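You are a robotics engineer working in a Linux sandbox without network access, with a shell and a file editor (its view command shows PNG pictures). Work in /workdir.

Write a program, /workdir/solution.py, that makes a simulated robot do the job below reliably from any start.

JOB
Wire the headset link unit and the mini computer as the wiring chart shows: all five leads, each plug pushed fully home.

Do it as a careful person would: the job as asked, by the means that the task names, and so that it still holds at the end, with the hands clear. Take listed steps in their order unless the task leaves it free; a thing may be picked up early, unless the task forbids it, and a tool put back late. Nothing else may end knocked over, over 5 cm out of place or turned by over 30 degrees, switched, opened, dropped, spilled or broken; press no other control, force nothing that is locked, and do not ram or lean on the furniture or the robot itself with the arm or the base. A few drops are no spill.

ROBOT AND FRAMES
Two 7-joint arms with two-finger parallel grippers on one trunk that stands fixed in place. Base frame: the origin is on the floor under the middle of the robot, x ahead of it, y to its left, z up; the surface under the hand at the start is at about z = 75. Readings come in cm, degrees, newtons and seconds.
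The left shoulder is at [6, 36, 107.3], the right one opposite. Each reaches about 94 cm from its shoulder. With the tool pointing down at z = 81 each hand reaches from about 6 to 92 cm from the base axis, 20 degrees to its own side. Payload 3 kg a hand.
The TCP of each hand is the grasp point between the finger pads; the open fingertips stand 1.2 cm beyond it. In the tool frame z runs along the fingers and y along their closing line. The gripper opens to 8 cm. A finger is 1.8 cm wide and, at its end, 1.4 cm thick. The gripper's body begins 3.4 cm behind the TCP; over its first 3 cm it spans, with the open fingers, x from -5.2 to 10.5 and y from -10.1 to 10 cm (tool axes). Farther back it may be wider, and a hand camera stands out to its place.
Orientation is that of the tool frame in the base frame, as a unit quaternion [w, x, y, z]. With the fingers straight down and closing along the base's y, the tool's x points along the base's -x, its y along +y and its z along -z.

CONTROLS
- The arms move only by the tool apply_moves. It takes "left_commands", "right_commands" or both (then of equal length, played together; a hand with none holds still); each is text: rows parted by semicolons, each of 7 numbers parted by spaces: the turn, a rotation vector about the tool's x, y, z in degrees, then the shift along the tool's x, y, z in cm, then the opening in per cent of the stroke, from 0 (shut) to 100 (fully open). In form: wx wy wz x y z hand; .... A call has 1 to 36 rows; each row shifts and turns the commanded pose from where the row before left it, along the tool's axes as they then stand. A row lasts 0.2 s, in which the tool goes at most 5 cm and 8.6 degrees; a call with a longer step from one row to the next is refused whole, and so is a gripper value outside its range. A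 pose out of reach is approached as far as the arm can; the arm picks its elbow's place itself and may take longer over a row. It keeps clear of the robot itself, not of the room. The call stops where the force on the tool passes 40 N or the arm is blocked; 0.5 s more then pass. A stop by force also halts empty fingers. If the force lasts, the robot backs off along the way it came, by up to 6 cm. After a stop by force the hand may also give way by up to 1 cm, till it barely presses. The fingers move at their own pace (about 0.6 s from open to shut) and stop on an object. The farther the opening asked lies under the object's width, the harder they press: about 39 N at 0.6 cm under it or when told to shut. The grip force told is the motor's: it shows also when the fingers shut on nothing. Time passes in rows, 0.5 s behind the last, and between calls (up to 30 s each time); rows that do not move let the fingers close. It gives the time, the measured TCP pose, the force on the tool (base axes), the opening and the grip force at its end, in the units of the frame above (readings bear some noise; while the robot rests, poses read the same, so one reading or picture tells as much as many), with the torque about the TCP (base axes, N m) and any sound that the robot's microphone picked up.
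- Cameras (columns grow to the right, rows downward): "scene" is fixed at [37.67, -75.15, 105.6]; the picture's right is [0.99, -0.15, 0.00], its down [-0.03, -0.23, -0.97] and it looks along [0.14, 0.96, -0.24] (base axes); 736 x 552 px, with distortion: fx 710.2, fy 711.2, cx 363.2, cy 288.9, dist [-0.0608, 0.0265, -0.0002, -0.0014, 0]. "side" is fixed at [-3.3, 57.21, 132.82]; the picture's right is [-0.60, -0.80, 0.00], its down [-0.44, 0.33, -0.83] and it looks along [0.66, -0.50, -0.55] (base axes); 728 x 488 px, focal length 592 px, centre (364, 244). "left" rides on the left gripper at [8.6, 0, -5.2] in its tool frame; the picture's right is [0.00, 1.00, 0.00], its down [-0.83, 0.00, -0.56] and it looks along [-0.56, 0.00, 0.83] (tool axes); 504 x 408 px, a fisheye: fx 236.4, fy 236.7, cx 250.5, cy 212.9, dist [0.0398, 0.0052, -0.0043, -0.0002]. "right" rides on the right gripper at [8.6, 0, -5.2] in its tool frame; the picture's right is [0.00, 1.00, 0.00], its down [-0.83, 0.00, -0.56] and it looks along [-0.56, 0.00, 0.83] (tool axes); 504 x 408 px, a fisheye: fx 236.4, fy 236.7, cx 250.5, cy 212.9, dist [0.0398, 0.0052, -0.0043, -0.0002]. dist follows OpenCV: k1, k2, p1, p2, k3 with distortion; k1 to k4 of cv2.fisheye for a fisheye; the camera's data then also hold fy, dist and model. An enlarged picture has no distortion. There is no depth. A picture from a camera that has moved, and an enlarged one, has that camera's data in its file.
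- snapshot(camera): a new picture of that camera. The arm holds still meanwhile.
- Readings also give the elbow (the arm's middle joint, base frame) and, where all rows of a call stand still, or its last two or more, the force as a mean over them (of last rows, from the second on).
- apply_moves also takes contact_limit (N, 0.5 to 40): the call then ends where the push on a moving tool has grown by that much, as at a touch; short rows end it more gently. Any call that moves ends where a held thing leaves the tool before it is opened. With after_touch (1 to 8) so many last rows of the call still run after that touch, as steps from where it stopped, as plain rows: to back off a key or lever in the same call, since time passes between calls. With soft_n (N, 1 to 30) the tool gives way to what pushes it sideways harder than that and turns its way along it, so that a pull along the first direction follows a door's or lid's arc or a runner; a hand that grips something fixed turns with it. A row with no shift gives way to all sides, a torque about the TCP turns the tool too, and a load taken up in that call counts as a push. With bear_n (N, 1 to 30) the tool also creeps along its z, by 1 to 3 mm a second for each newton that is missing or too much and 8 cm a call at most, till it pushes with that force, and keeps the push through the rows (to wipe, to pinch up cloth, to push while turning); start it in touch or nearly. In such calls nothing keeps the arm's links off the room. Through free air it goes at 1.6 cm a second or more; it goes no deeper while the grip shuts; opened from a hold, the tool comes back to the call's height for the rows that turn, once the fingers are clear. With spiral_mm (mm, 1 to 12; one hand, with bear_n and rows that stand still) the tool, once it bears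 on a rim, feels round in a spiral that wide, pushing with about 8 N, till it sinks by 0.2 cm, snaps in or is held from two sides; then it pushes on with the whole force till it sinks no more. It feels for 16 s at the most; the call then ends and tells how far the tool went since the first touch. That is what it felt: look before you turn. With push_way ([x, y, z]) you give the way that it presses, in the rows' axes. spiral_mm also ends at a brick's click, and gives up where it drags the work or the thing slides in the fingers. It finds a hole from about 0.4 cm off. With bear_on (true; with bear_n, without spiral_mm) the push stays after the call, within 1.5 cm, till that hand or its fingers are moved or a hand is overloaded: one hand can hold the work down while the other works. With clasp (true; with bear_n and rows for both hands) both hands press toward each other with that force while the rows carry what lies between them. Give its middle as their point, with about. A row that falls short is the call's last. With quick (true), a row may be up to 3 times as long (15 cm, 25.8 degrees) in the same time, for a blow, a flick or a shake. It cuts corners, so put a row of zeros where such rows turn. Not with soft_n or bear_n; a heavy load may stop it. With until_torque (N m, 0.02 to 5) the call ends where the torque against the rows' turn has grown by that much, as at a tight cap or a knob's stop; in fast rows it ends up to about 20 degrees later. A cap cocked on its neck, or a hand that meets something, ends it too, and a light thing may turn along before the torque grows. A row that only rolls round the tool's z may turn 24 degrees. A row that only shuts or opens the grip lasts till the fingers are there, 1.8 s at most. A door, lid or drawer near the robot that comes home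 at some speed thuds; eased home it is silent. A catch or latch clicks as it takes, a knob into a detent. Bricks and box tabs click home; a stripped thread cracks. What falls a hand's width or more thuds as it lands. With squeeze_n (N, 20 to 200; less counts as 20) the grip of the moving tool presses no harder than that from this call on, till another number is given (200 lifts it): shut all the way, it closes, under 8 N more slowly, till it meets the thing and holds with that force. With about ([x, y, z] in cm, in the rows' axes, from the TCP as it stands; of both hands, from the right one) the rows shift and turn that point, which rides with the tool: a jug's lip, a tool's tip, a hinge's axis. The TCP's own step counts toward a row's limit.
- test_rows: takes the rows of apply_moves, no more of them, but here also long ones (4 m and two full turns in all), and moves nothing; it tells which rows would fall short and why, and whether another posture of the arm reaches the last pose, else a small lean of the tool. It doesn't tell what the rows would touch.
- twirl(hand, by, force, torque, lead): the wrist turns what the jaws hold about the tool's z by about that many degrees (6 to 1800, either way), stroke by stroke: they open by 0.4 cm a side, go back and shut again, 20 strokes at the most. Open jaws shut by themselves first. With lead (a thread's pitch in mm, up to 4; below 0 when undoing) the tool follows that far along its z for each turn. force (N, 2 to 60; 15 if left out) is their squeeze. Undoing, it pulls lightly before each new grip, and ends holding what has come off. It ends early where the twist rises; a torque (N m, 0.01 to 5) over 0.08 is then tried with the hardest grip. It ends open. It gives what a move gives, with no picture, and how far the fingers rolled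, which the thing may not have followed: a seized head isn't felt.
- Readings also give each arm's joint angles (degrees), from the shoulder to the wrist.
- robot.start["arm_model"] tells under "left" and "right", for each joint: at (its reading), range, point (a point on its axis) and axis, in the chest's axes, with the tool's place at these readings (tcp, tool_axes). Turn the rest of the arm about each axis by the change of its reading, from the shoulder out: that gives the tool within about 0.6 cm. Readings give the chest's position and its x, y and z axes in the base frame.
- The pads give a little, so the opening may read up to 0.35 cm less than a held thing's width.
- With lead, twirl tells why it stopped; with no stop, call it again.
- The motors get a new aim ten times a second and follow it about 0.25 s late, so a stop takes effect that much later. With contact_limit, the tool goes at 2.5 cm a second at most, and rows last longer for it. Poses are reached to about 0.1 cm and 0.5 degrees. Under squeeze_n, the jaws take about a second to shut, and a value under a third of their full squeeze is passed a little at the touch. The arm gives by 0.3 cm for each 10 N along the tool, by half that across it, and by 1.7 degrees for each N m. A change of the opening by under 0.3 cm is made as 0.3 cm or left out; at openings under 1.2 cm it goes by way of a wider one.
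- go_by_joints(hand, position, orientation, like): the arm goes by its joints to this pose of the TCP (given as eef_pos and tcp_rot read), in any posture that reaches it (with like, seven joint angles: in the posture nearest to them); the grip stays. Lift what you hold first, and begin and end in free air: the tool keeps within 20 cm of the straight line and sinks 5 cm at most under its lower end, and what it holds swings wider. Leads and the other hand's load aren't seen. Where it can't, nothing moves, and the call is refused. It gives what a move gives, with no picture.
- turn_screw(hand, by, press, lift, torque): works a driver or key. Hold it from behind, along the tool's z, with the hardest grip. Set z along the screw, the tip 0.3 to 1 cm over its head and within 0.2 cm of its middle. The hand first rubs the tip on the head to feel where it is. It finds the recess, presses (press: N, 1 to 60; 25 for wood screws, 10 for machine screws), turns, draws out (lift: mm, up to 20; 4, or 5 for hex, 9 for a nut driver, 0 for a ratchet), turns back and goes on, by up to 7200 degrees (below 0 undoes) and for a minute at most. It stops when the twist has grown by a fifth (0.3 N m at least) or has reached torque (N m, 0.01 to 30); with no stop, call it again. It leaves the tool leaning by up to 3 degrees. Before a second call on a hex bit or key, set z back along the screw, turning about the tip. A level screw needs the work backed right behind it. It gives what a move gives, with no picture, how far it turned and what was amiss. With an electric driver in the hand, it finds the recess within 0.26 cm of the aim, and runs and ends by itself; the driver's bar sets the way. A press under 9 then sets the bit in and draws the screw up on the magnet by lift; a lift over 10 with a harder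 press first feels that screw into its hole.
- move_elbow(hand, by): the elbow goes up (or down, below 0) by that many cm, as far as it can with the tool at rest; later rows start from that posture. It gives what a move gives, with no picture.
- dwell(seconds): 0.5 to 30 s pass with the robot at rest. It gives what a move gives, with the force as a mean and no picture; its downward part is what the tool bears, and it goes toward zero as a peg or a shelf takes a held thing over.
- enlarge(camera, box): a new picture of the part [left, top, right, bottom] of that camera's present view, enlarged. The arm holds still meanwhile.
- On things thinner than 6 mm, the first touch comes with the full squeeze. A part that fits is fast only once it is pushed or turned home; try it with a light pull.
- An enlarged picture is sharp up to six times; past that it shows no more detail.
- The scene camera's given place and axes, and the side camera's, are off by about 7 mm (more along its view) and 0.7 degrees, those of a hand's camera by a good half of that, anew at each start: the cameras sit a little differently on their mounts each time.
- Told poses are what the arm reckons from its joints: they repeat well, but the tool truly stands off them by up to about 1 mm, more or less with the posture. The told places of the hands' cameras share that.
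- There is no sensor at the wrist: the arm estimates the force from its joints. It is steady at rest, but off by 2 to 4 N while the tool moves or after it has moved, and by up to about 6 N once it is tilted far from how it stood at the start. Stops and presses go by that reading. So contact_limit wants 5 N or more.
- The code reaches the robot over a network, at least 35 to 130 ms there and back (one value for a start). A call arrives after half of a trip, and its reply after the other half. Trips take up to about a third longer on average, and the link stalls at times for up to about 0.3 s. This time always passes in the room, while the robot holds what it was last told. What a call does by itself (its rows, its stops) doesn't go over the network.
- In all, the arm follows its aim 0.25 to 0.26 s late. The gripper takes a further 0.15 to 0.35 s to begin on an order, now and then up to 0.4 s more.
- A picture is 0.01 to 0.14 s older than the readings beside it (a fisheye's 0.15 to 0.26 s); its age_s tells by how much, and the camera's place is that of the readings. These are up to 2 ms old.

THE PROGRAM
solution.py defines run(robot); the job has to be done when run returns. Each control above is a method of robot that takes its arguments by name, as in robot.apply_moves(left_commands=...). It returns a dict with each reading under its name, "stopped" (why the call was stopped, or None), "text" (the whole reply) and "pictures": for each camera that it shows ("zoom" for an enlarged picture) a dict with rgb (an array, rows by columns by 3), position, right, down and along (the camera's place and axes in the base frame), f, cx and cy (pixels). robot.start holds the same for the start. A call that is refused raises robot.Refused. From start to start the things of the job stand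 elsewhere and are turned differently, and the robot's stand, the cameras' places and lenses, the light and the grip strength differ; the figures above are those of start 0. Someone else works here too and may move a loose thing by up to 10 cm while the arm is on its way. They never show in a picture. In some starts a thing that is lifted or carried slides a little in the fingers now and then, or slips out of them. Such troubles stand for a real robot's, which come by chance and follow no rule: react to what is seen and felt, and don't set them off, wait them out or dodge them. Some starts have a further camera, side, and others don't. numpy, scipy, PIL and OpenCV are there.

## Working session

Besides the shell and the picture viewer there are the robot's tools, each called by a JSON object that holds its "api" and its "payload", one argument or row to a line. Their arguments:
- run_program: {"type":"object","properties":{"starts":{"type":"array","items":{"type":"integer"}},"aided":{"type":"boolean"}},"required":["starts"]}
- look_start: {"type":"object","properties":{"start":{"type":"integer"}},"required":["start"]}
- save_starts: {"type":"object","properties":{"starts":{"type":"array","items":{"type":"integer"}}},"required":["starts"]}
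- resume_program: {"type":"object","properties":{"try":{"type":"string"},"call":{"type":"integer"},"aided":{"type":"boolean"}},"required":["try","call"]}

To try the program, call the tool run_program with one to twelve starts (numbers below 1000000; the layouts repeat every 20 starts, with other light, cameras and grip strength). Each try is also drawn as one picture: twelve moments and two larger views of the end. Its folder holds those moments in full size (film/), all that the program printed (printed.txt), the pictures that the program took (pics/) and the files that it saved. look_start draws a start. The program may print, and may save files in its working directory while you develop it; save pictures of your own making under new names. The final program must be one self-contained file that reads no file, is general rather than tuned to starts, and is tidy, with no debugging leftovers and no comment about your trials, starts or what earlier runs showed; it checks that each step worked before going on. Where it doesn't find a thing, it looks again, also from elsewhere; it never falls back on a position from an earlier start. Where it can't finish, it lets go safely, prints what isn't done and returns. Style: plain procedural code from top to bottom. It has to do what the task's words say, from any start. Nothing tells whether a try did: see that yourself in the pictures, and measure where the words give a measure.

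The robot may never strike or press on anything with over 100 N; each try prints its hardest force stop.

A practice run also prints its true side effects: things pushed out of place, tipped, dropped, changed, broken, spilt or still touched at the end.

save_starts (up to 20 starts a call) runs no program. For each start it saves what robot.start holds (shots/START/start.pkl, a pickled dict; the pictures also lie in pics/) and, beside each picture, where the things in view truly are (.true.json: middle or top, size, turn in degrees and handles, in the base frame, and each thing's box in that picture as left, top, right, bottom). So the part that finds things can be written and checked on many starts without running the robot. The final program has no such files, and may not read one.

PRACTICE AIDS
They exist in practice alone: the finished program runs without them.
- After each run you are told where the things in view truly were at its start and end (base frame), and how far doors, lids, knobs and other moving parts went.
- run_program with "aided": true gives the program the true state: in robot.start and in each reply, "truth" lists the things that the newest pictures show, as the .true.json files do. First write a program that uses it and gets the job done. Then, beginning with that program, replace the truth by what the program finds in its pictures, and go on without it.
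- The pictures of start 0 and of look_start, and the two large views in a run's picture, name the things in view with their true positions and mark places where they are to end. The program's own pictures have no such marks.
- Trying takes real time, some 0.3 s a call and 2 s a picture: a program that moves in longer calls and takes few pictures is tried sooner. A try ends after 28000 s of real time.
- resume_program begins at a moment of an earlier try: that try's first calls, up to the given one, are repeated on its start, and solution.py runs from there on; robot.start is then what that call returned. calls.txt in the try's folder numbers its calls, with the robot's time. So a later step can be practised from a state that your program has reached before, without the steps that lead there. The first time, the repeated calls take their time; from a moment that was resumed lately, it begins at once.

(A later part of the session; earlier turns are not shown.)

```bash
cd /workdir && cat src/40_leads.py src/50_grasp.py
```

```text
# ---------------------------------------------------------------- seeing the leads

def table_colour(views):
    """The table's colour in this camera: the grey against which the leads' hues are told."""
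    points = plane_grid([-28, -36, 0], AHEAD, LEFT, 24, 72, 1.0)
    seen = np.concatenate([sample(view["rgb"], project(view, points)).reshape(-1, 3) for view in views])
    return np.median(seen[seen.sum(1) > 0], axis=0)


def mark_leads(view, grey, blur=0.8, dark=0.15):
    """Add to a view the mark of the lead that each pixel shows (0 for none) and its tint in each lead's colour.

    Where a pixel is darker than `dark`, its colour counts for less.
    """
    red, green, blue = np.moveaxis(cv2.GaussianBlur(view["rgb"].astype(np.float32), (0, 0), blur) / grey, 2, 0)
    chroma = (red - (green + blue) / 2 + 0.866j * (green - blue)) / (red + green + blue + dark)
    hues, saturations = np.array(list(COLOURS.values())).T
    relative = chroma[..., None] * np.exp(-1j * np.radians(hues)) / saturations
    likeness = relative.real - abs(relative.imag)
    view["marks"] = np.where(likeness.max(2) > 0.48, likeness.argmax(2) + 1, 0).astype(np.uint8)
    view["tints"] = (relative.real * (red + green + blue + dark)[..., None] / 2).astype(np.float32)
    view["shade"] = np.log(red + green + blue + 0.15).astype(np.float32)
    return view


def marks_at(view, points):
    """The marks that the points show in a view, -1 outside of it."""
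    columns, rows = np.round(project(view, points)).astype(int).T
    height, width = view["marks"].shape
    inside = (rows >= 0) & (rows < height) & (columns >= 0) & (columns < width)
    return np.where(inside, view["marks"][rows.clip(0, height - 1), columns.clip(0, width - 1)].astype(int), -1)


def carve(views, low, high):
    """The points of a box that show a lead in every view that holds them, and their marks."""
    points = np.stack(np.meshgrid(*(np.arange(a, b, VOXEL) for a, b in zip(low, high))), -1).reshape(-1, 3)
    for view in views:
        points = points[marks_at(view, points) != 0]
    seen = np.array([marks_at(view, points) for view in views])
    votes = np.array([(seen == mark).sum(0) for mark in MARKS.values()])
    sure = votes.max(0) >= 2
    return points[sure], votes.argmax(0)[sure] + 1


def outline_distance(view, lead, pose, pixels):
    """How far, in cm at the plug, the pixels lie outside the outline of a plug's body."""
    core = CORNERS * (np.array(BODIES[lead]) / 2 - ROUNDING)
    corners = project(view, pose[:3] + core @ turn(*pose[3:]).T) @ [1, 1j]
    edges = np.array([corners[a] - corners[a ^ bit] for a in range(8) for bit in (1, 2, 4)])
    normals = np.r_[1j * edges / (abs(edges) + 1e-9), np.exp(2j * np.pi * np.arange(16) / 16)].conj()
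    beyond = ((pixels @ [1, 1j])[:, None] * normals).real - (corners[:, None] * normals).real.max(0)
    return beyond.max(1) * ((pose[:3] - view["place"]) @ view["axes"][:, 2]) / view["focal"][0] - ROUNDING


def lead_outline(view, lead, gap=2, least_width=1):
    """The pixels on a lead's edge, with its gaps filled and narrow parts left out, unless another lead is there."""
    own = (view["marks"] == MARKS[lead]).astype(np.uint8)
    others = cv2.dilate(((view["marks"] > 0) & (own == 0)).astype(np.uint8), np.ones((5, 5)))
    own = cv2.morphologyEx(own, cv2.MORPH_CLOSE, np.ones((int(gap) // 2 * 2 + 1,) * 2))
    own = cv2.morphologyEx(own, cv2.MORPH_OPEN, np.ones((1, int(least_width) // 2 * 2 + 1)))
    edge = cv2.morphologyEx(own, cv2.MORPH_GRADIENT, cv2.getStructuringElement(cv2.MORPH_CROSS, (3, 3)))
    return np.argwhere((edge > 0) & (others == 0))[:, ::-1].astype(float)


def fit_plug(views, lead, guess, spread, outlines=None):
    """The pose near the guess at which a plug's body fits the views, and the share of its outline that is seen."""
    outlines = outlines or [lead_outline(view, lead) for view in views]

    def misses(pose, chosen, scale):
        distances = np.concatenate([outline_distance(view, lead, pose, edge) for view, edge in zip(views, chosen)])
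        softened = np.sign(distances) * np.sqrt(np.log1p((distances / scale) ** 2))
        return np.r_[softened * np.sqrt(60 * len(views) / (len(distances) + 1)), (pose - guess) / spread]

    pose = np.array(guess, float)
    for reach, scale in ((0.6, 0.2), (0.3, 0.08), (0.15, 0.04), (0.08, None)):
        chosen = [edge[abs(outline_distance(view, lead, pose, edge)) < reach] for view, edge in zip(views, outlines)]
        if scale:
            chosen = [edge[::len(edge) // 200 + 1] for edge in chosen]
            pose = least_squares(misses, pose, args=(chosen, scale), x_scale=[1, 1, 1, 30, 30, 30], ftol=1e-4).x
    bearings = [np.angle((edge - project(view, pose[:3])) @ [1, 1j], deg=True) for view, edge in zip(views, chosen)]
    return pose, np.mean([len(set(bearing // 15)) / 24 for bearing in bearings])


def top_edge(view, lead, pose):
    """Pixels on the outermost sharp fall of a plug's colour over its top, and how far that lies above the pose's."""
    axes, (length, width, height) = turn(*pose[3:]), BODIES[lead]
    corner = pose[:3] + axes @ [length / 2 - ROUNDING, 0.3 - width / 2, height / 2 - 1.0]
    strip = project(view, plane_grid(corner, axes[:, 1], axes[:, 2], width - 0.6, 2.2, 0.01))
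    colour, shade = (gaussian_filter1d(sample(np.ascontiguousarray(image), strip).mean(1), 1.5)
                     for image in (view["tints"][..., MARKS[lead] - 1], view["shade"]))
    within, beyond = colour[:-10], colour[10:]
    joined = np.cumsum((within < 0.03) & (np.arange(len(within)) > 60)) == 0
    falls = np.flatnonzero(joined & (within - beyond > 0.12) & (within > max(np.median(colour[-60:]) + 0.18, 0.22)))
    last = falls[-1] + 2 if len(falls) else 100
    steps = -np.gradient(colour) + 0.5 * abs(np.gradient(shade))
    first = max(last - 6, 0)
    edge = first + steps[first:last + 7].argmax()
    return strip[edge], edge * 0.01 - 1.0


def fit_held_plug(view, lead, guess):
    """The pose of a plug seen from behind, by the lower part of its back and by its top; None if it is gone."""
    pose, (length, width, height) = guess, BODIES[lead]
    scale = view["focal"][0] / (np.linalg.norm(guess[:3] - view["place"]) - length / 2)
    pixels = lead_outline(view, lead, 0.2 * scale, 0.9 * scale)
    for _ in range(2):
        lower = pixels[pixels[:, 1] < project(view, pose[:3] + turn(*pose[3:]) @ [-length / 2, 0, 0.25])[1]]
        pose, _ = fit_plug([view], lead, pose, [0.12, 0.1, 0.4, 0.5, 0.2, 1], [lower])
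    edge, raised = top_edge(view, lead, pose)
    if raised < 0 or np.median(outline_distance(view, lead, pose, edge)) > 0.08:
        pose = pose + [0, 0, raised / 2, 0, np.degrees(raised / (length - 2 * ROUNDING)), 0]
    pose, support = fit_plug([view], lead, pose, [0.05, 0.1, 0.4, 0.5, 5, 1], [np.vstack([lower, edge, edge])])
    back = pose[:3] + (CORNERS * [0, width / 2 - 0.3, height / 2 - 0.25] - AHEAD * length / 2) @ turn(*pose[3:]).T
    return pose if support > 0.4 and np.mean(marks_at(view, back) == MARKS[lead]) > 0.45 else None


def plug_kernel(lead, yaw):
    """Seen from above: a filled body with room round it and a cable behind it."""
    x, y = np.meshgrid(*[np.arange(-16, 17) * VOXEL] * 2, indexing="ij")
    along, across, _ = np.moveaxis(np.dstack([x, y, 0 * x]) @ turn(yaw), 2, 0)
    outside = np.maximum(abs(along) - BODIES[lead][0] / 2, abs(across) - BODIES[lead][1] / 2)
    cable = (along < -1.6) & (along > -3.0) & (abs(across) < 0.25)
    room = (outside > 0.15) & (outside < 0.7) & ((along > 0) | (abs(across) > 0.5))
    return sum(weight * part / part.sum() for weight, part in ((1.0, outside < -0.1), (0.2, cable), (-0.5, room)))


def views_of(views, place):
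    return [view for view in views if (marks_at(view, around(place, 1.5)) >= 0).all()]


def find_sitting_plug(views, lead, socket, points):
    """The pose of the lead's plug if it sits in the socket, else None."""
    guess = np.r_[socket_place(socket) - AHEAD * (BODIES[lead][0] / 2 + 0.1), 0, 0, 0]
    if (np.linalg.norm(points - guess[:3], axis=1) < 0.6).sum() < 50 or len(views_of(views, guess[:3])) < 2:
        return None
    pose, support = fit_plug(views_of(views, guess[:3]), lead, guess, [0.5, 0.03, 0.02, 0.5, 0.2, 0.5])
    return pose if support > 0.4 else None


def find_loose_plugs(views, lead, points, count):
    """The poses of up to `count` plugs, given the points of their lead."""
    plugs = []
    for _ in range(4):
        if len(plugs) == count or len(points) < 100:
            break
        low = points.min(0)[:2] - 1
        cells = np.round((points[:, :2] - low) / VOXEL).astype(int)
        footprint = np.zeros(cells.max(0) + 6, np.float32)
        footprint[tuple(cells.T)] = 1
        yaws = np.arange(-180, 180, 10)
        scores = np.array([cv2.filter2D(footprint, -1, plug_kernel(lead, yaw), borderType=cv2.BORDER_CONSTANT)
                           for yaw in yaws])
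        k, *cell = np.unravel_index(scores.argmax(), scores.shape)
        if scores.max() < 0.55:
            break
        place = low + np.array(cell) * VOXEL
        height = max(np.median(points[np.linalg.norm(points[:, :2] - place, axis=1) < 0.8, 2]) - 0.4, 0.6)
        holding = views_of(views, [*place, height]) or views
        flat, on_edge = (fit_plug(holding, lead, np.array([*place, height, yaws[k], 0, roll]), [1, 1, 1, 20, 15, 15])
                         for roll in (0, 90))
        pose, support = on_edge if on_edge[1] > flat[1] + 0.08 else flat
        if support > 0.55 and len(holding) > 1:
            plugs.append(pose)
        points = points[~is_plug(holding, lead, pose, points) & (np.linalg.norm(points[:, :2] - place, axis=1) > 0.8)]
    return plugs


def is_plug(views, lead, pose, points):
    """Which points lie within the plug's outline in every view that holds them."""
    inside = np.linalg.norm(points - pose[:3], axis=1) < 8
    for view in views:
        near = points[inside]
        inside[inside] = (outline_distance(view, lead, pose, project(view, near)) < 0.18) | (marks_at(view, near) < 0)
    return inside


def read_scene(views, low, high):
    """The plugs in sockets, the loose plugs and the cables' points in a box."""
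    points, marks = carve(views, low, high)
    blue_switch = (marks == MARKS["blue"]) & (points[:, 0] > -4) & (points[:, 1] < DEVICES["switch"][1] + 2)
    points, marks = points[~blue_switch], marks[~blue_switch]
    scene = {"sitting": {}, "loose": {}, "plugs": []}
    for lead, mark in MARKS.items():
        sitting = {socket: find_sitting_plug(views, lead, socket, points[marks == mark]) for socket in WIRING[lead]}
        sitting = {socket: pose for socket, pose in sitting.items() if pose is not None}
        free = marks == mark
        for pose in sitting.values():
            free &= ~is_plug(views, lead, pose, points) & (np.linalg.norm(points - pose[:3] - AHEAD, axis=1) > 1.8)
        scene["sitting"][lead] = sitting
        scene["loose"][lead] = find_loose_plugs(views, lead, points[free], 2 - len(sitting))
        scene["plugs"] += [(lead, pose) for pose in (*sitting.values(), *scene["loose"][lead])]
    cable = points[:, 0] < -0.6
    for lead, pose in scene["plugs"]:
        cable &= ~(is_plug(views, lead, pose, points) & (marks == MARKS[lead]))
    return {**scene, "cables": points[cable], "marks": marks[cable]}


def plugs_of(scene, lead):
    return [pose for name, pose in scene["plugs"] if name == lead]


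def survey(job, hand, right, left, back=0.0):
    """Look down from three places on the table between two y."""
    middle, views = (right + left) / 2, []
    if not posture_is_good(job, hand):
        set_posture(job, hand)
    for x, aside in ((-22, 8), (-13, 0), (-22, -8)):
        camera_place = np.array([x - back, middle + aside * SIDES[hand], 27])
        travel(job, hand, viewing_pose(camera_place, 0, np.degrees(np.arctan2(-x, 22)) - 48))
        views.append(look(job, hand, [[a - back, b, z] for a, z in ((-32, 0), (0, 5)) for b in (right, left)]))
    if hand not in job["grey"]:
        job["grey"][hand] = table_colour(views)
    views = [mark_leads(view, job["grey"][hand]) for view in views]
    scene = read_scene(views, [-34 - back, right, 0.1], [-0.1, left, 7])
    job["last seen"].update({lead: plugs_of(scene, lead) for lead in WIRING if len(plugs_of(scene, lead)) == 2})
    return scene


def survey_lead(job, hand, lead):
    """Survey the place where a lead was last seen, and farther round if a plug is not there."""
    ys = [pose[1] for pose in job["last seen"].get(lead, [])] or [socket_place(name)[1] for name in WIRING[lead]]
    best = None
    for right, left, back in ((-9, 9, 0), (-18, 18, 0), (-15, 15, 9), (0, 32, 0), (-32, 0, 0)):
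        limits = np.clip([min(ys) + right, max(ys) + left], SIDES[hand] * 12 - 40, SIDES[hand] * 12 + 40)
        scene = survey(job, hand, *limits, back)
        if best is None or len(plugs_of(scene, lead)) > len(plugs_of(best, lead)):
            best = scene
        if len(plugs_of(best, lead)) == 2:
            break
    return best


def inspect_plug(job, hand, lead, socket):
    """Look closely from above at a plug in its socket. Gives the gap before its body and its yaw, or None."""
    length = BODIES[lead][0]
    guess = np.r_[socket_place(socket) - AHEAD * (length / 2 + 0.1), 0, 0, 0]
    travel(job, hand, viewing_pose(np.array([-7, guess[1], 25]), 0, 0))
    view = mark_leads(look(job, hand, around(guess[:3], 3.0)), job["grey"][hand], blur=1.5, dark=0.08)
    scale = view["focal"][0] / np.linalg.norm(guess[:3] - view["place"])
    pixels = lead_outline(view, lead, 0.2 * scale, 0.9 * scale)
    pixels = pixels[pixels[:, 1] < project(view, guess[:3] + AHEAD * (length / 2 - 0.3))[1]]
    pose, support = fit_plug([view], lead, guess, [1.0, 0.3, 0.01, 10, 0.2, 0.2], [pixels])
    return (-pose[0] - length / 2, pose[3]) if support > 0.35 else None


# ---------------------------------------------------------------- choosing a grasp

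def box_points(low, high, spacing):
    """Points on the surface of a box."""
    lines = [np.linspace(a, b, int((b - a) / step) + 2) for a, b, step in zip(low, high, spacing)]
    grid = np.stack(np.meshgrid(*lines, indexing="ij"), -1)
    surface = np.ones(grid.shape[:3], bool)
    surface[1:-1, 1:-1, 1:-1] = False
    return grid[surface]


def fixture_points():
    """The devices, their brackets, and the right border of the work area, past which other things stand."""
    parts = [box_points([-26, -44.5, 0], [8, -43.5, 11.5], (1, 1, 0.5))]
    for right, left, height, _ in DEVICES.values():
        middle = (right + left) / 2
        parts += [box_points([0, right, 0], [DEVICE_DEPTH, left, height], (1.2, 0.7, 0.3)),
                  box_points([-2.1, middle - 1.1, 0], [0, middle + 1.1, 0.7], (0.5, 0.5, 1))]
    return np.vstack(parts)


def plug_points(lead, pose):
    """A plug with its sleeve and its pin."""
    half = np.array(BODIES[lead]) / 2
    pin = [half[0] + PINS[lead], SOCKETS[WIRING[lead][0]][1] / 2, 0.3]
    parts = ((-half, half), ([-half[0] - 1, -0.35, -0.35], [0, 0.35, 0.35]), ([0, -pin[1], -pin[2]], pin))
    return pose[:3] + np.vstack([box_points(low, high, (0.4,) * 3) for low, high in parts]) @ turn(*pose[3:]).T


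def within(points, place, radius):
    return points[np.linalg.norm(points[:, :2] - place[:2], axis=1) < radius]


def obstacles(plugs, place, radius=14, but=None):
    """The hard things round a place, except for one plug."""
    parts = [plug_points(lead, pose) for lead, pose in plugs if pose is not but]
    return within(np.vstack([fixture_points()] + parts), place, radius)


def room(pose, opening, points):
    """The distances from the points to the fingertips (with the gap between them) and to the rest of the hand.

    Each part counts with all that lies behind it along the fingers, so the way there is covered too.
    """
    if not len(points):
        return 9.0, 9.0
    x, y, z = ((points - pose[:3]) @ tool_axes(pose)).T
    side = opening / 2
    parts = ((-0.9, 0.9, side + 1.4, 1.2), (-1.05, 1.05, side + 1.95, -0.6), (-1.05, 1.05, side + 2.45, -1.5),
             (-2.0, 2.0, 10.1, -3.3), (-5.2, 0.0, 1.7, -4.5), (0.0, 10.5, 1.5, -4.7))
    distances = [np.maximum.reduce([x0 - x, x - x1, abs(y) - half, z - end]).min() for x0, x1, half, end in parts]
    return distances[0], min(distances[1:])


def grip_pose(point, yaw, tilt):
    """The pose that takes a point between the pads, as deep as the table allows."""
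    pose = np.array([*point, yaw, tilt, 0])
    lowest = 0.15 + 1.2 * np.cos(np.radians(tilt)) + 0.9 * abs(np.sin(np.radians(tilt)))
    return backed_off(pose, max((lowest - point[2]) / np.cos(np.radians(tilt)), 0.4))


def lying_pose(lead, pose):
    """A plug can slope no more than its height over the table allows; one that is not raised lies flat."""
    length, _, height = BODIES[lead]
    raised = max(pose[2] - height / 2 - 0.08, 0)
    if raised < 0.15:
        return np.array([*pose[:2], height / 2, pose[3], 0, 0])
    steepest = np.degrees(np.arctan2(raised, length / 2))
    return np.array([*pose[:4], np.clip(pose[4], -steepest, steepest), pose[5]])


def leads_at(scene, lead, plug, margin, level):
    """The other leads whose cables pass a plug or the start of its cable within a margin, higher than a level."""
    along, across, above = ((scene["cables"] - plug[:3]) @ turn(*plug[3:5])).T
    near = (along > -1.2 - 4 * margin) & (along < 2.3 + margin) & (abs(across) < BODIES[lead][1] / 2 + margin)
    heights = {other: above[near & (scene["marks"] == MARKS[other])] for other in WIRING if other != lead}
    return [other for other, seen in heights.items() if len(seen) > 3 and np.median(seen) > level]


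def plan_grasps(scene, lead, seen, socket):
    """The ways to take a plug so that it can be pushed into the socket, the best first."""
    plug = lying_pose(lead, seen)
    axes, (length, width, _) = turn(*plug[3:]), BODIES[lead]
    hard, at_socket = obstacles(scene["plugs"], plug, but=seen), obstacles([], socket_place(socket))
    along, across, _ = ((scene["cables"] - plug[:3]) @ axes).T
    own = (along > -4.5) & (along < 2) & (abs(across) < np.where(along < -1.8, 0.8, width / 2 + 0.3))
    cables = within(scene["cables"][~own | (scene["marks"] != MARKS[lead])], plug, 12)
    covered, best = bool(leads_at(scene, lead, plug, 0.2, 0)), {}
    for tilt, behind in itertools.product((18, 12, 6, 0, 24, 29), (2.0, 1.6, 2.4)):
        point = plug[:3] + axes[:, 0] * (length / 2 - behind)
        upright = grip_pose(point, plug[3], np.clip(tilt + plug[4], -15, 30))
        pushing = np.r_[socket_place(socket) + (upright[:3] - plug[:3]) @ axes, 0, upright[4] - plug[4], 0]
        pushing[0] -= length / 2
        if min(room(pushing, width + 0.7, at_socket)) < 0.25 or not -10 < pushing[4] < 36:
            continue
        clearances = ((1.6, 0), (1.0, 0), (0.5, 0), (1.2, 0.35), (1.2, -0.35))
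        for skew, (spare, aside) in itertools.product((0, 13, -13, 26, -26), clearances):
            pose = grip_pose(point + axes[:, 1] * aside, plug[3] + skew, upright[4])
            opening = width / np.cos(np.radians(skew)) + 2 * np.tan(np.radians(abs(skew))) + spare
            free, (tips, rest) = min(room(pose, opening, hard)), room(pose, opening, cables)
            cost = 0.012 * abs(tilt - 18) + 0.02 * abs(skew) + 0.3 * abs(behind - 2 + abs(skew) / 50)
            cost += 0.3 * (1.6 - spare + 2 * abs(aside))
            score = min(free, 0.6) + 2 * min(tips, 0.3) + 0.15 * np.clip(rest, -1.5, 0) - (tips <= 0) - cost
            if free > 0.15 and score > best.get((tilt, skew), {"score": -99})["score"]:
                best[tilt, skew] = {"pose": pose, "opening": opening, "score": score, "plug": plug, "point": point,
                                    "pushing": pushing, "clean": tips > 0 and not covered}
    return sorted(best.values(), key=lambda grasp: -grasp["score"])


def plan_pinches(scene, lead, plug, hard):
    """Follow the cable from a plug on and give the best way to take it at each place that has room for the fingers."""
    own, way = scene["cables"][scene["marks"] == MARKS[lead]], -turn(*plug[3:])[:, 0]
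    point, pinches = plug[:3] + 2.5 * way, []
    for behind in np.arange(3.5, 15):
        near = own[np.linalg.norm((own - point - way) * [1, 1, 0.5], axis=1) < 0.8]
        if len(near) < 2:
            point = point + way
            continue
        way = (near.mean(0) - point) / np.linalg.norm(near.mean(0) - point)
        point, heading = near.mean(0), np.degrees(np.arctan2(-way[1], -way[0]))
        across = (scene["cables"] - point) @ turn(heading)[:, 1]
        cables = within(scene["cables"][(scene["marks"] != MARKS[lead]) | (abs(across) > 0.7)], point, 12)
        here = []
        for skew, opening in itertools.product((0, 25, -25, 50, -50), (2.0, 1.3)):
            pose = np.array([*point[:2], max(point[2] + 0.3, 1.3), (heading + skew + 90) % 180 - 90, 0, 0])
            opening += 1.8 * np.tan(np.radians(abs(skew)))
            free, (tips, _) = min(room(pose, opening, hard)), room(pose, opening, cables)
            score = min(free, 0.6) + 2 * min(tips, 0.3) - 0.06 * behind - 0.015 * abs(skew) + 0.1 * opening
            if free > 0.15 and tips > 0:
                here.append({"pose": pose, "opening": opening, "score": score, "behind": behind})
        pinches += sorted(here, key=lambda pinch: -pinch["score"])[:1]
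    return pinches


def carried_along(plug, start, end):
    """Where a plug gets to on the table when the hand that holds its cable goes from one pose to another."""
    swing = end[3] - start[3]
    return np.r_[(end[:3] + turn(swing) @ (plug[:3] - start[:3]))[:2], plug[2], plug[3] + swing, 0, 0]


def clearance(lead, plug, points):
    """Seen from above, the distance from a plug and its pin to the nearest of the points."""
    along, across, _ = ((points - plug[:3]) @ turn(plug[3])).T
    return np.maximum(abs(along - 0.5) - 2.0, abs(across) - BODIES[lead][1] / 2).min(initial=9.0)


def spring_back(scene, lead, plug):
    """How far a lead with one end plugged in would push its loose plug outward from a place."""
    spans = [(plug[1] - pose[1]) * (1 if socket == WIRING[lead][1] else -1)
             for socket, pose in scene["sitting"][lead].items()]
    return sum(max(LEAST_SPAN - span, 0) for span in spans)


def plan_drags(scene, lead, plug):
    """The ways to shift a plug by its cable into free room and turn it toward the devices, the best first."""
    hard = obstacles(scene["plugs"], plug, radius=26, but=plug)
    foreign = within(scene["cables"][scene["marks"] != MARKS[lead]], plug, 22)
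    all_round, low_cables, low_things = np.vstack([foreign, hard]), foreign[foreign[:, 2] < 1.6], hard[hard[:, 2] < 1.6]
    anchors = [pose[:3] - AHEAD * BODIES[lead][0] / 2 for pose in scene["sitting"][lead].values()]
    drags = []
    for pinch in plan_pinches(scene, lead, plug, hard):
        start, slack = shifted(pinch["pose"], z=0.3), CABLE_LENGTH - 0.5 - pinch["behind"]
        for bearing, distance, swing in itertools.product(range(0, 360, 30), (3, 5.5, 8), (0, 20, -20, 45, -45)):
            goal = start + np.r_[distance * turn(plug[3] + bearing)[:, 0], swing, 0, 0]
            moved = carried_along(plug, start, goal)
            if abs(goal[3]) > 90 or not -25 < moved[0] < -5 or goal[0] < -29 or abs(moved[1]) > 40:
                continue
            if any(np.linalg.norm(goal[:3] - anchor) > slack for anchor in anchors):
                continue
            forward, sideways, _ = (moved[:3] - plug[:3]) @ turn(plug[3] + swing / 2)
            bending = 0.05 * max(pinch["behind"] - 4.5, 0) * (abs(sideways) + 0.5 * max(forward, 0))
            askew = 0.02 * max(abs((moved[3] + 180) % 360 - 180) - 25, 0)
            gain = 1.2 * min(clearance(lead, moved, all_round), 2.6) - 0.6 * spring_back(scene, lead, moved)
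            score = pinch["score"] + gain - bending - askew - 0.04 * distance - 0.004 * abs(swing)
            drags.append({**pinch, "start": start, "goal": goal, "score": score})
    checked = []
    for drag in sorted(drags, key=lambda drag: -drag["score"])[:400]:
        way = np.linspace(drag["start"], drag["goal"], 7)[1:]
        if min(min(room(pose, 1.0, hard)) for pose in way) > 0.1:
            passed = [carried_along(plug, drag["start"], pose) for pose in way]
            rubs = sum(weight * (clearance(lead, pose, points) < min(clearance(lead, plug, points) + 0.1, 0))
                       for pose in passed for weight, points in ((0.4, low_cables), (0.6, low_things)))
            shoves = any(room(pose, 1.0, foreign)[0] < 0.1 for pose in way)
            checked.append({**drag, "score": drag["score"] - rubs - 1.5 * shoves})
    return sorted(checked, key=lambda drag: -drag["score"])
```

```bash
cd /workdir && cat src/60_work.py; ls runs | tail -15; cat brief.sh lg.sh
```

```text
# ---------------------------------------------------------------- plugging in

def carrying_way(start, goal):
    """Waypoints that lift a plug over the other leads and bring it to a pose before the devices."""
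    height = 7.5 if abs(start[3]) < 40 else 11.5
    lifted = backed_off(start, max(height - start[2], 0) / np.cos(np.radians(start[4])))
    return [lifted, shifted(lifted, x=min(goal[0] - lifted[0], 0)), shifted(goal, z=height - goal[2]), goal]


def untried(job, grasps):
    return [grasp for grasp in grasps
            if not any((abs(grasp["pose"] - pose) < [0.4, 0.4, 0.4, 4, 4, 4]).all() for pose in job["failed grasps"])]


def choose_grasp(job, hand, scene, lead, plug, socket):
    """The best grasp of a plug that the arm can follow all the way into the socket, or None."""
    for grasp in untried(job, plan_grasps(scene, lead, plug, socket))[:12]:
        pose, pushing = grasp["pose"], grasp["pushing"]
        way = [backed_off(pose, 15), pose, *carrying_way(pose, shifted(pushing, x=-3.5, z=-1)),
               shifted(pushing, x=1), backed_off(pushing, 11)]
        if in_reach(job, hand, way):
            return {**grasp, "socket": socket, "seen": plug}
    return None


def next_grasp(job, hand, scene, lead, pairs):
    """The grasp for the first (plug, socket) pair that is clear of other cables, else for the first that has one."""
    hemmed_in = None
    for plug, socket in pairs:
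        grasp = choose_grasp(job, hand, scene, lead, plug, socket)
        if grasp and grasp["clean"]:
            return grasp
        hemmed_in = hemmed_in or grasp
    return hemmed_in


def approach(job, hand, grasp):
    """Come to 6 cm from a grasp, over the devices first and then along the fingers."""
    job["opening"][hand] = grasp["opening"]
    return move(job, hand, backed_off(grasp["pose"], 15), backed_off(grasp["pose"], 6), rest=3)


def take(job, hand, pose, width):
    """Go down to the pose and shut the fingers. True if they then hold a thing of that width."""
    for distance in (2.5, 0.7, 0):
        lag = np.clip(job["aim"][hand] - read_pose(job, hand), -0.3, 0.3)[:3]
        if not move(job, hand, shifted(backed_off(pose, distance), *lag), step=0.4, contact_limit=9):
            break
    if np.linalg.norm(read_pose(job, hand)[:3] - pose[:3]) > 0.4:
        return False
    return -0.36 < set_opening(job, hand, 0.0) - width < 0.15


def let_go(job, hand, opening):
    """Open the fingers no more than there is room for, and draw the hand back."""
    if job["opening"][hand] < opening:
        set_opening(job, hand, opening)
    rise(job, hand)


def pick_plug(job, hand, lead, grasp):
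    """Check from close by that the plug is still there, and take it. Gives how it sits in the tool's axes, or None."""
    plug = grasp["plug"]
    if approach(job, hand, grasp):
        view = mark_leads(look(job, hand, around(plug[:3], 3.5)), job["grey"][hand])
        seen, support = fit_plug([view], lead, plug, [0.3, 0.3, 0.01, 4, 0.5, 0.5])
        shift = seen[:3] - plug[:3]
        in_place = support > 0.4 and np.linalg.norm(shift) < 0.45
        if in_place and take(job, hand, shifted(grasp["pose"], *shift), BODIES[lead][1]):
            pose = read_pose(job, hand)
            axes = turn(pose[3], plug[4])
            middle = grasp["point"] + shift + axes[:, 0] * np.linalg.norm(plug[:3] - grasp["point"])
            return {"place": (middle - pose[:3]) @ tool_axes(pose) * [1, 0, 1], "axes": tool_axes(pose).T @ axes}
    job["failed grasps"].append(grasp["pose"])
    let_go(job, hand, grasp["opening"])
    return None


def holding_pose(held, lead, tip):
    """The hand's pose at which the held plug points straight ahead and has its tip at a place."""
    pose = np.r_[0, 0, 0, angles_of(held["axes"].T @ FINGERS_DOWN)]
    local_tip = held["place"] + held["axes"][:, 0] * (BODIES[lead][0] / 2 + PINS[lead])
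    return shifted(pose, *(tip - tool_axes(pose) @ local_tip))


def sight_plug_and_socket(job, hand, lead, socket, held):
    """See in one picture how the plug sits in the fingers (None if it is lost) and where the socket is."""
    pose, place = read_pose(job, hand), socket_place(socket)
    tool = tool_axes(pose)
    guess = np.r_[pose[:3] + tool @ held["place"], angles_of(tool @ held["axes"])]
    view = look(job, hand, np.vstack([around(guess[:3], 2.7), around(place, 1.8)]))
    mark_leads(view, job["grey"][hand], blur=1.5, dark=0.04)
    plug, seen = fit_held_plug(view, lead, guess), find_socket(view, socket, place, 0.3)
    if plug is None or abs(job["reply"][hand + "_grip_width"] - BODIES[lead][1]) > 0.4:
        return None, place
    return {"place": (plug[:3] - pose[:3]) @ tool, "axes": tool.T @ turn(*plug[3:])}, place if seen is None else seen


def push_ahead(job, hand, distance, idle):
    """Advance the hand's aim. Gives the force it then pushes with and how far it truly went."""
    start = read_pose(job, hand)
    move(job, hand, shifted(job["aim"][hand], x=distance), step=0.35)
    return idle - read_force(job, hand)[0], read_pose(job, hand)[0] - start[0]


def push_home(job, hand, idle, firm=14):
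    """Push in short steps till the plug goes no farther under a firm push, then ease off to a light one."""
    stalls = 0
    for _ in range(12):
        force, went = push_ahead(job, hand, 0.25, idle)
        stalls = stalls + 1 if went < 0.04 else 0
        if force > 33 or job["reply"]["stopped"] or (force > firm and stalls >= (1 if job["snapped"] else 2)):
            break
    move(job, hand, shifted(job["aim"][hand], x=-ARM_GIVE * max(force - 7, 0)))


def feel_for_socket(job, hand):
    """With the pin on the rim, feel round for the opening."""
    pose = job["aim"][hand]
    send_rows(job, hand, [pose] * 2, bear_n=10, spiral_mm=3, push_way=list(AHEAD @ tool_axes(pose)))
    job["aim"][hand] = read_pose(job, hand)


def insert(job, hand, goal):
    """From a pose that has the pin half a centimetre before the socket, push the plug in. True if it snapped in."""
    move(job, hand, shifted(goal, x=-0.7), goal, step=1.0, rest=1)
    move(job, hand, shifted(goal, *(goal - read_pose(job, hand))[:3]), rest=1)
    job["snapped"], idle = False, read_force(job, hand)[0]
    push_ahead(job, hand, 0.65, idle)
    push_home(job, hand, idle)
    if not job["snapped"] and read_pose(job, hand)[0] - goal[0] < 1.0:
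        feel_for_socket(job, hand)
        push_home(job, hand, idle)
    if not job["snapped"]:
        move(job, hand, shifted(job["aim"][hand], x=goal[0] - 0.7 - job["aim"][hand][0]), step=0.5)
    return job["snapped"]


def plug_in(job, hand, lead, socket, held):
    """Bring the held plug to its socket and push it home. True if it snapped in."""
    before = socket_place(socket) - [2.5, 0, 1.15]
    if not move(job, hand, *carrying_way(job["aim"][hand], holding_pose(held, lead, before)), step=2.5, rest=3):
        return False
    for _ in range(4):
        held, place = sight_plug_and_socket(job, hand, lead, socket, held)
        if held is None:
            return False
        goal = holding_pose(held, lead, place - 0.5 * AHEAD)
        if min(room(shifted(goal, x=0.5 + PINS[lead]), BODIES[lead][1], obstacles([], goal))) < -0.1:
            return False
        if abs(goal[3:] - job["aim"][hand][3:]).max() < 4 and insert(job, hand, goal):
            return True
        move(job, hand, holding_pose(held, lead, before), step=1.0, rest=3)
    return False


def put_back(job, hand, grasp):
    """Lay what the hand still holds where it was taken from."""
    if job["reply"][hand + "_grip_width"] > 0.6:
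        pose = job["aim"][hand]
        move(job, hand, shifted(pose, x=min(grasp["pushing"][0] - 3.5 - pose[0], 0)), step=1.0)
        *way, _ = carrying_way(grasp["pose"], job["aim"][hand])
        move(job, hand, *way[::-1], step=2.5)
        move(job, hand, shifted(grasp["pose"], z=0.2), step=0.5, contact_limit=8)


def wire_plug(job, hand, scene, lead, grasp):
    """Take a plug and push it home, from the table or from where it sits in its socket."""
    socket, held = grasp["socket"], pick_plug(job, hand, lead, grasp)
    if held is None:
        return
    if socket in scene["sitting"][lead]:
        job["snapped"] = False
        push_home(job, hand, read_force(job, hand)[0], firm=24)
        if read_pose(job, hand)[0] - holding_pose(held, lead, socket_place(socket))[0] > PINS[lead] - 0.6:
            job["home"].add(socket)
    elif plug_in(job, hand, lead, socket, held):
        job["home"].add(socket)
        others = [pose for pose in plugs_of(scene, lead) if pose is not grasp["seen"]]
        job["last seen"][lead] = [socket_place(socket)] + others
    else:
        put_back(job, hand, grasp)
    let_go(job, hand, BODIES[lead][1] + 0.7)


def choose_drag(job, hand, scene, lead):
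    """The best way within the arm's reach to shift one of a lead's loose plugs, or None."""
    drags = [drag for plug in scene["loose"][lead] for drag in untried(job, plan_drags(scene, lead, plug))]
    for drag in sorted(drags, key=lambda drag: -drag["score"])[:60:4]:
        if in_reach(job, hand, [backed_off(drag["pose"], 15), drag["pose"], drag["goal"], backed_off(drag["goal"], 7)]):
            return drag
    return None


def drag_free(job, hand, drag):
    """Shift a plug that can't be gripped by its cable."""
    if approach(job, hand, drag) and take(job, hand, drag["pose"], CABLE_WIDTH):
        if not move(job, hand, drag["start"], drag["goal"], step=0.5, contact_limit=10):
            back = drag["start"][:3] - job["aim"][hand][:3]
            move(job, hand, shifted(job["aim"][hand], *(back / max(np.linalg.norm(back), 1))), step=0.5)
            job["failed grasps"].append(drag["pose"])
    else:
        job["failed grasps"].append(drag["pose"])
    let_go(job, hand, drag["opening"])


# ---------------------------------------------------------------- the job

def open_leads(job):
    return [lead for lead in WIRING if not job["home"] >= set(WIRING[lead])]


def use_hand(job, lead):
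    """The hand on the side of the lead's sockets; the other one is put aside."""
    on_left = sum(socket_place(socket)[1] for socket in WIRING[lead]) > 0
    park(job, "right" if on_left else "left")
    return "left" if on_left else "right"


def note_progress(job, scene, lead):
    """Strike off plugs that are no longer seen home. Gives the (plug, socket) pairs still to do, the next first."""
    sitting = scene["sitting"][lead]
    empty = [socket for socket in WIRING[lead] if socket not in sitting]
    job["home"] -= {*empty, *(socket for socket, plug in sitting.items() if plug[0] + BODIES[lead][0] / 2 < -0.6)}
    pairs = list(zip(sorted(scene["loose"][lead], key=lambda plug: -plug[1]), empty))
    if sum(socket_place(socket)[1] - plug[1] for plug, socket in pairs) < 0:
        pairs.reverse()
    return [(plug, socket) for socket, plug in sitting.items() if socket not in job["home"]] + pairs


def wire_lead(job, lead):
    """Work on a lead till both its plugs are seen home. False if it is left because another one lies in its way."""
    hand, drags = use_hand(job, lead), 0
    for _ in range(8):
        scene = survey_lead(job, hand, lead)
        pairs = note_progress(job, scene, lead)
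        near = [other for plug in scene["loose"][lead] for other in leads_at(scene, lead, plug, 1.2, -0.55)]
        in_the_way = {(lead, other) for other in near if other in open_leads(job)}
        if in_the_way - job["in the way"]:
            job["in the way"] |= in_the_way
            return False
        grasp = next_grasp(job, hand, scene, lead, pairs)
        drag = drags < 3 and not (grasp and grasp["clean"]) and choose_drag(job, hand, scene, lead)
        if drag:
            drag_free(job, hand, drag)
            drags += 1
        elif grasp:
            wire_plug(job, hand, scene, lead, grasp)
        else:
            break
    return True


def hindrance(job, lead, later):
    """The cost of doing a lead before another: that one lies in its way, or its loop will lie on that one's plugs."""
    left, right = (socket_place(socket)[1] for socket in WIRING[lead])
    angles, depth = np.linspace(0, np.pi, 40), 17.5 - (left - right) / 5
    loop = np.c_[-3 - depth * np.sin(angles), (left + right) / 2 + (left - right) / 2 * np.cos(angles)]
    distances = [np.linalg.norm(loop - plug[:2] + [0.5, 0], axis=1).min() for plug in job["last seen"].get(later, [])]
    return sum(max(6 - distance, 0) ** 2 for distance in distances) + 60 * ((lead, later) in job["in the way"])


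def best_order(job, leads):
    """The order in which the leads get least in each other's way."""
    costs = {pair: hindrance(job, *pair) for pair in itertools.permutations(leads, 2)}
    return min(itertools.permutations(leads), key=lambda order: sum(map(costs.get, itertools.combinations(order, 2))))


def check_all(job):
    """Look closely at each plug, and strike off those that stand out. A doubtful one gets one more push."""
    for lead, sockets in WIRING.items():
        for socket in (socket for socket in sockets if socket in job["home"]):
            seat = inspect_plug(job, use_hand(job, lead), lead, socket)
            most_gap, most_yaw = (0.28, 8.0) if socket in job["pushed again"] else (0.15, 2.5)
            if seat is None or seat[0] > most_gap or abs(seat[1]) > most_yaw:
                job["home"].remove(socket)
                job["pushed again"].add(socket)


def find_devices(job):
    """Find the row in the hand cameras' wide views, from elsewhere if need be, and make it both hands' frame."""
    for back, outward, up in ((0, 0, 0), (8, 0, 6), (0, 8, 0), (6, 0, 4)):
        for hand in SIDES:
            move(job, hand, shifted(job["aim"][hand], -back, SIDES[hand] * outward, up), rest=1)
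        place, score = find_row([snapshot(job, hand) for hand in SIDES])
        if score > 0.55:
            for hand in SIDES:
                set_frame(job, hand, [*place, TABLE_HEIGHT], 0)
            return True
    return False


def wire_all(job):
    """Fix both cameras by the sockets, take a first look at the leads, and wire them."""
    for hand, other in (("left", "right"), ("right", "left")):
        park(job, other)
        set_posture(job, hand)
        if not (calibrate(job, hand) or calibrate(job, hand)):
            print(f"The {hand} hand's camera can't make out the sockets.")
            return
        survey(job, hand, SIDES[hand] * 17 - 26, SIDES[hand] * 17 + 26)
    turns = dict.fromkeys(WIRING, 0)
    while leads := [lead for lead in open_leads(job) if turns[lead] < 5]:
        fewest = min(turns[lead] for lead in leads)
        lead = best_order(job, [lead for lead in leads if turns[lead] == fewest])[0]
        turns[lead] += wire_lead(job, lead)
        if all(turns[lead] == 5 for lead in open_leads(job)):
            check_all(job)


def stand_down(job, hand):
    """Lay down whatever the hand still holds, and put the hand aside."""
    if job["opening"][hand] == 0:
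        pose = job["aim"][hand]
        clear = shifted(pose, x=min(-7 - pose[0], 0))
        move(job, hand, clear, shifted(clear, z=1.8 - pose[2]), step=0.5, contact_limit=8)
        let_go(job, hand, 3.0)
    park(job, hand)


def run(robot):
    job = {"robot": robot, "reply": robot.start, "snapped": False, "home": set(), "pushed again": set(),
           "in the way": set(), "failed grasps": [], "last seen": {}, "grey": {}, "aim": {}, "frame": {}, "mount": {},
           "opening": {}, "camera axes": {}}
    for hand in SIDES:
        job["frame"][hand], job["mount"][hand], job["opening"][hand] = BASE_FRAME, np.zeros(6), 8.0
        job["aim"][hand] = read_pose(job, hand)
        camera = make_view(robot.start["pictures"][hand], job["frame"][hand], job["mount"][hand])
        job["camera axes"][hand] = tool_axes(job["aim"][hand]).T @ camera["axes"]
    if find_devices(job):
        try:
            wire_all(job)
        except robot.Refused as refusal:
            print(f"The robot refused a step: {refusal}")
        for hand in SIDES:
            stand_down(job, hand)
    else:
        print("The devices were not found.")
    missing = [f"{lead} lead to {socket}" for lead in WIRING for socket in WIRING[lead] if socket not in job["home"]]
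    print("Not done: " + ", ".join(missing) if missing else "All five leads are plugged home.")
021_start247
021_start249
021_start253
021_start256
021_start35
022_start219
022_start256
022_start301
022_start304
022_start305
022_start307
022_start308
022_start310
022_start313
022_start319
#!/bin/bash
# brief.sh run...: only what is irregular
for r in "$@"; do echo "== $r $(./lg.sh $r 'order' | head -1 | cut -d'(' -f2)"; ./lg.sh $r 'plan.*False|plan.*None|DRAG|WAIT|SPIRAL|STOP|take False|held None|plug_in.*False|UNREA|HEARD|END|Error|calibrate.*False' 400 | sed -E 's/stopped in row//; s/PINCH \{.pose.: /PINCH/; s/ \((left|right) hand\)//; s/; the commanded pose is now the measured one//; s/\(the readings are from after the stop\)//; s/the force on the tool passed its limit at/FORCE/; s/it sank and bears again, or is held from two sides/spiral/; s/out of reach, approached as far as the arm can/OOR/; s/\(1 is at the shoulder\)//; s/([0-9]\.[0-9]{2})[0-9]+/\1/g; s/[][()]//g; s/, / /g' | cut -c1-${W:-140} | awk '/UNREACH/{u++;next}{print}END{if(u)print "  unreachable x" u}'; done
#!/bin/bash
# lg.sh run [grep -E pattern]
sed 's/np.float64//g; s/array//g; s/  */ /g; s/\[ /[/g; s/the force on the tool changed by as much as was asked; the commanded pose now lies on the row.s line, as far along as the tool got/touch/' runs/$1/log.txt | grep -E "${2:-.}" | cut -c1-${3:-200}
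```

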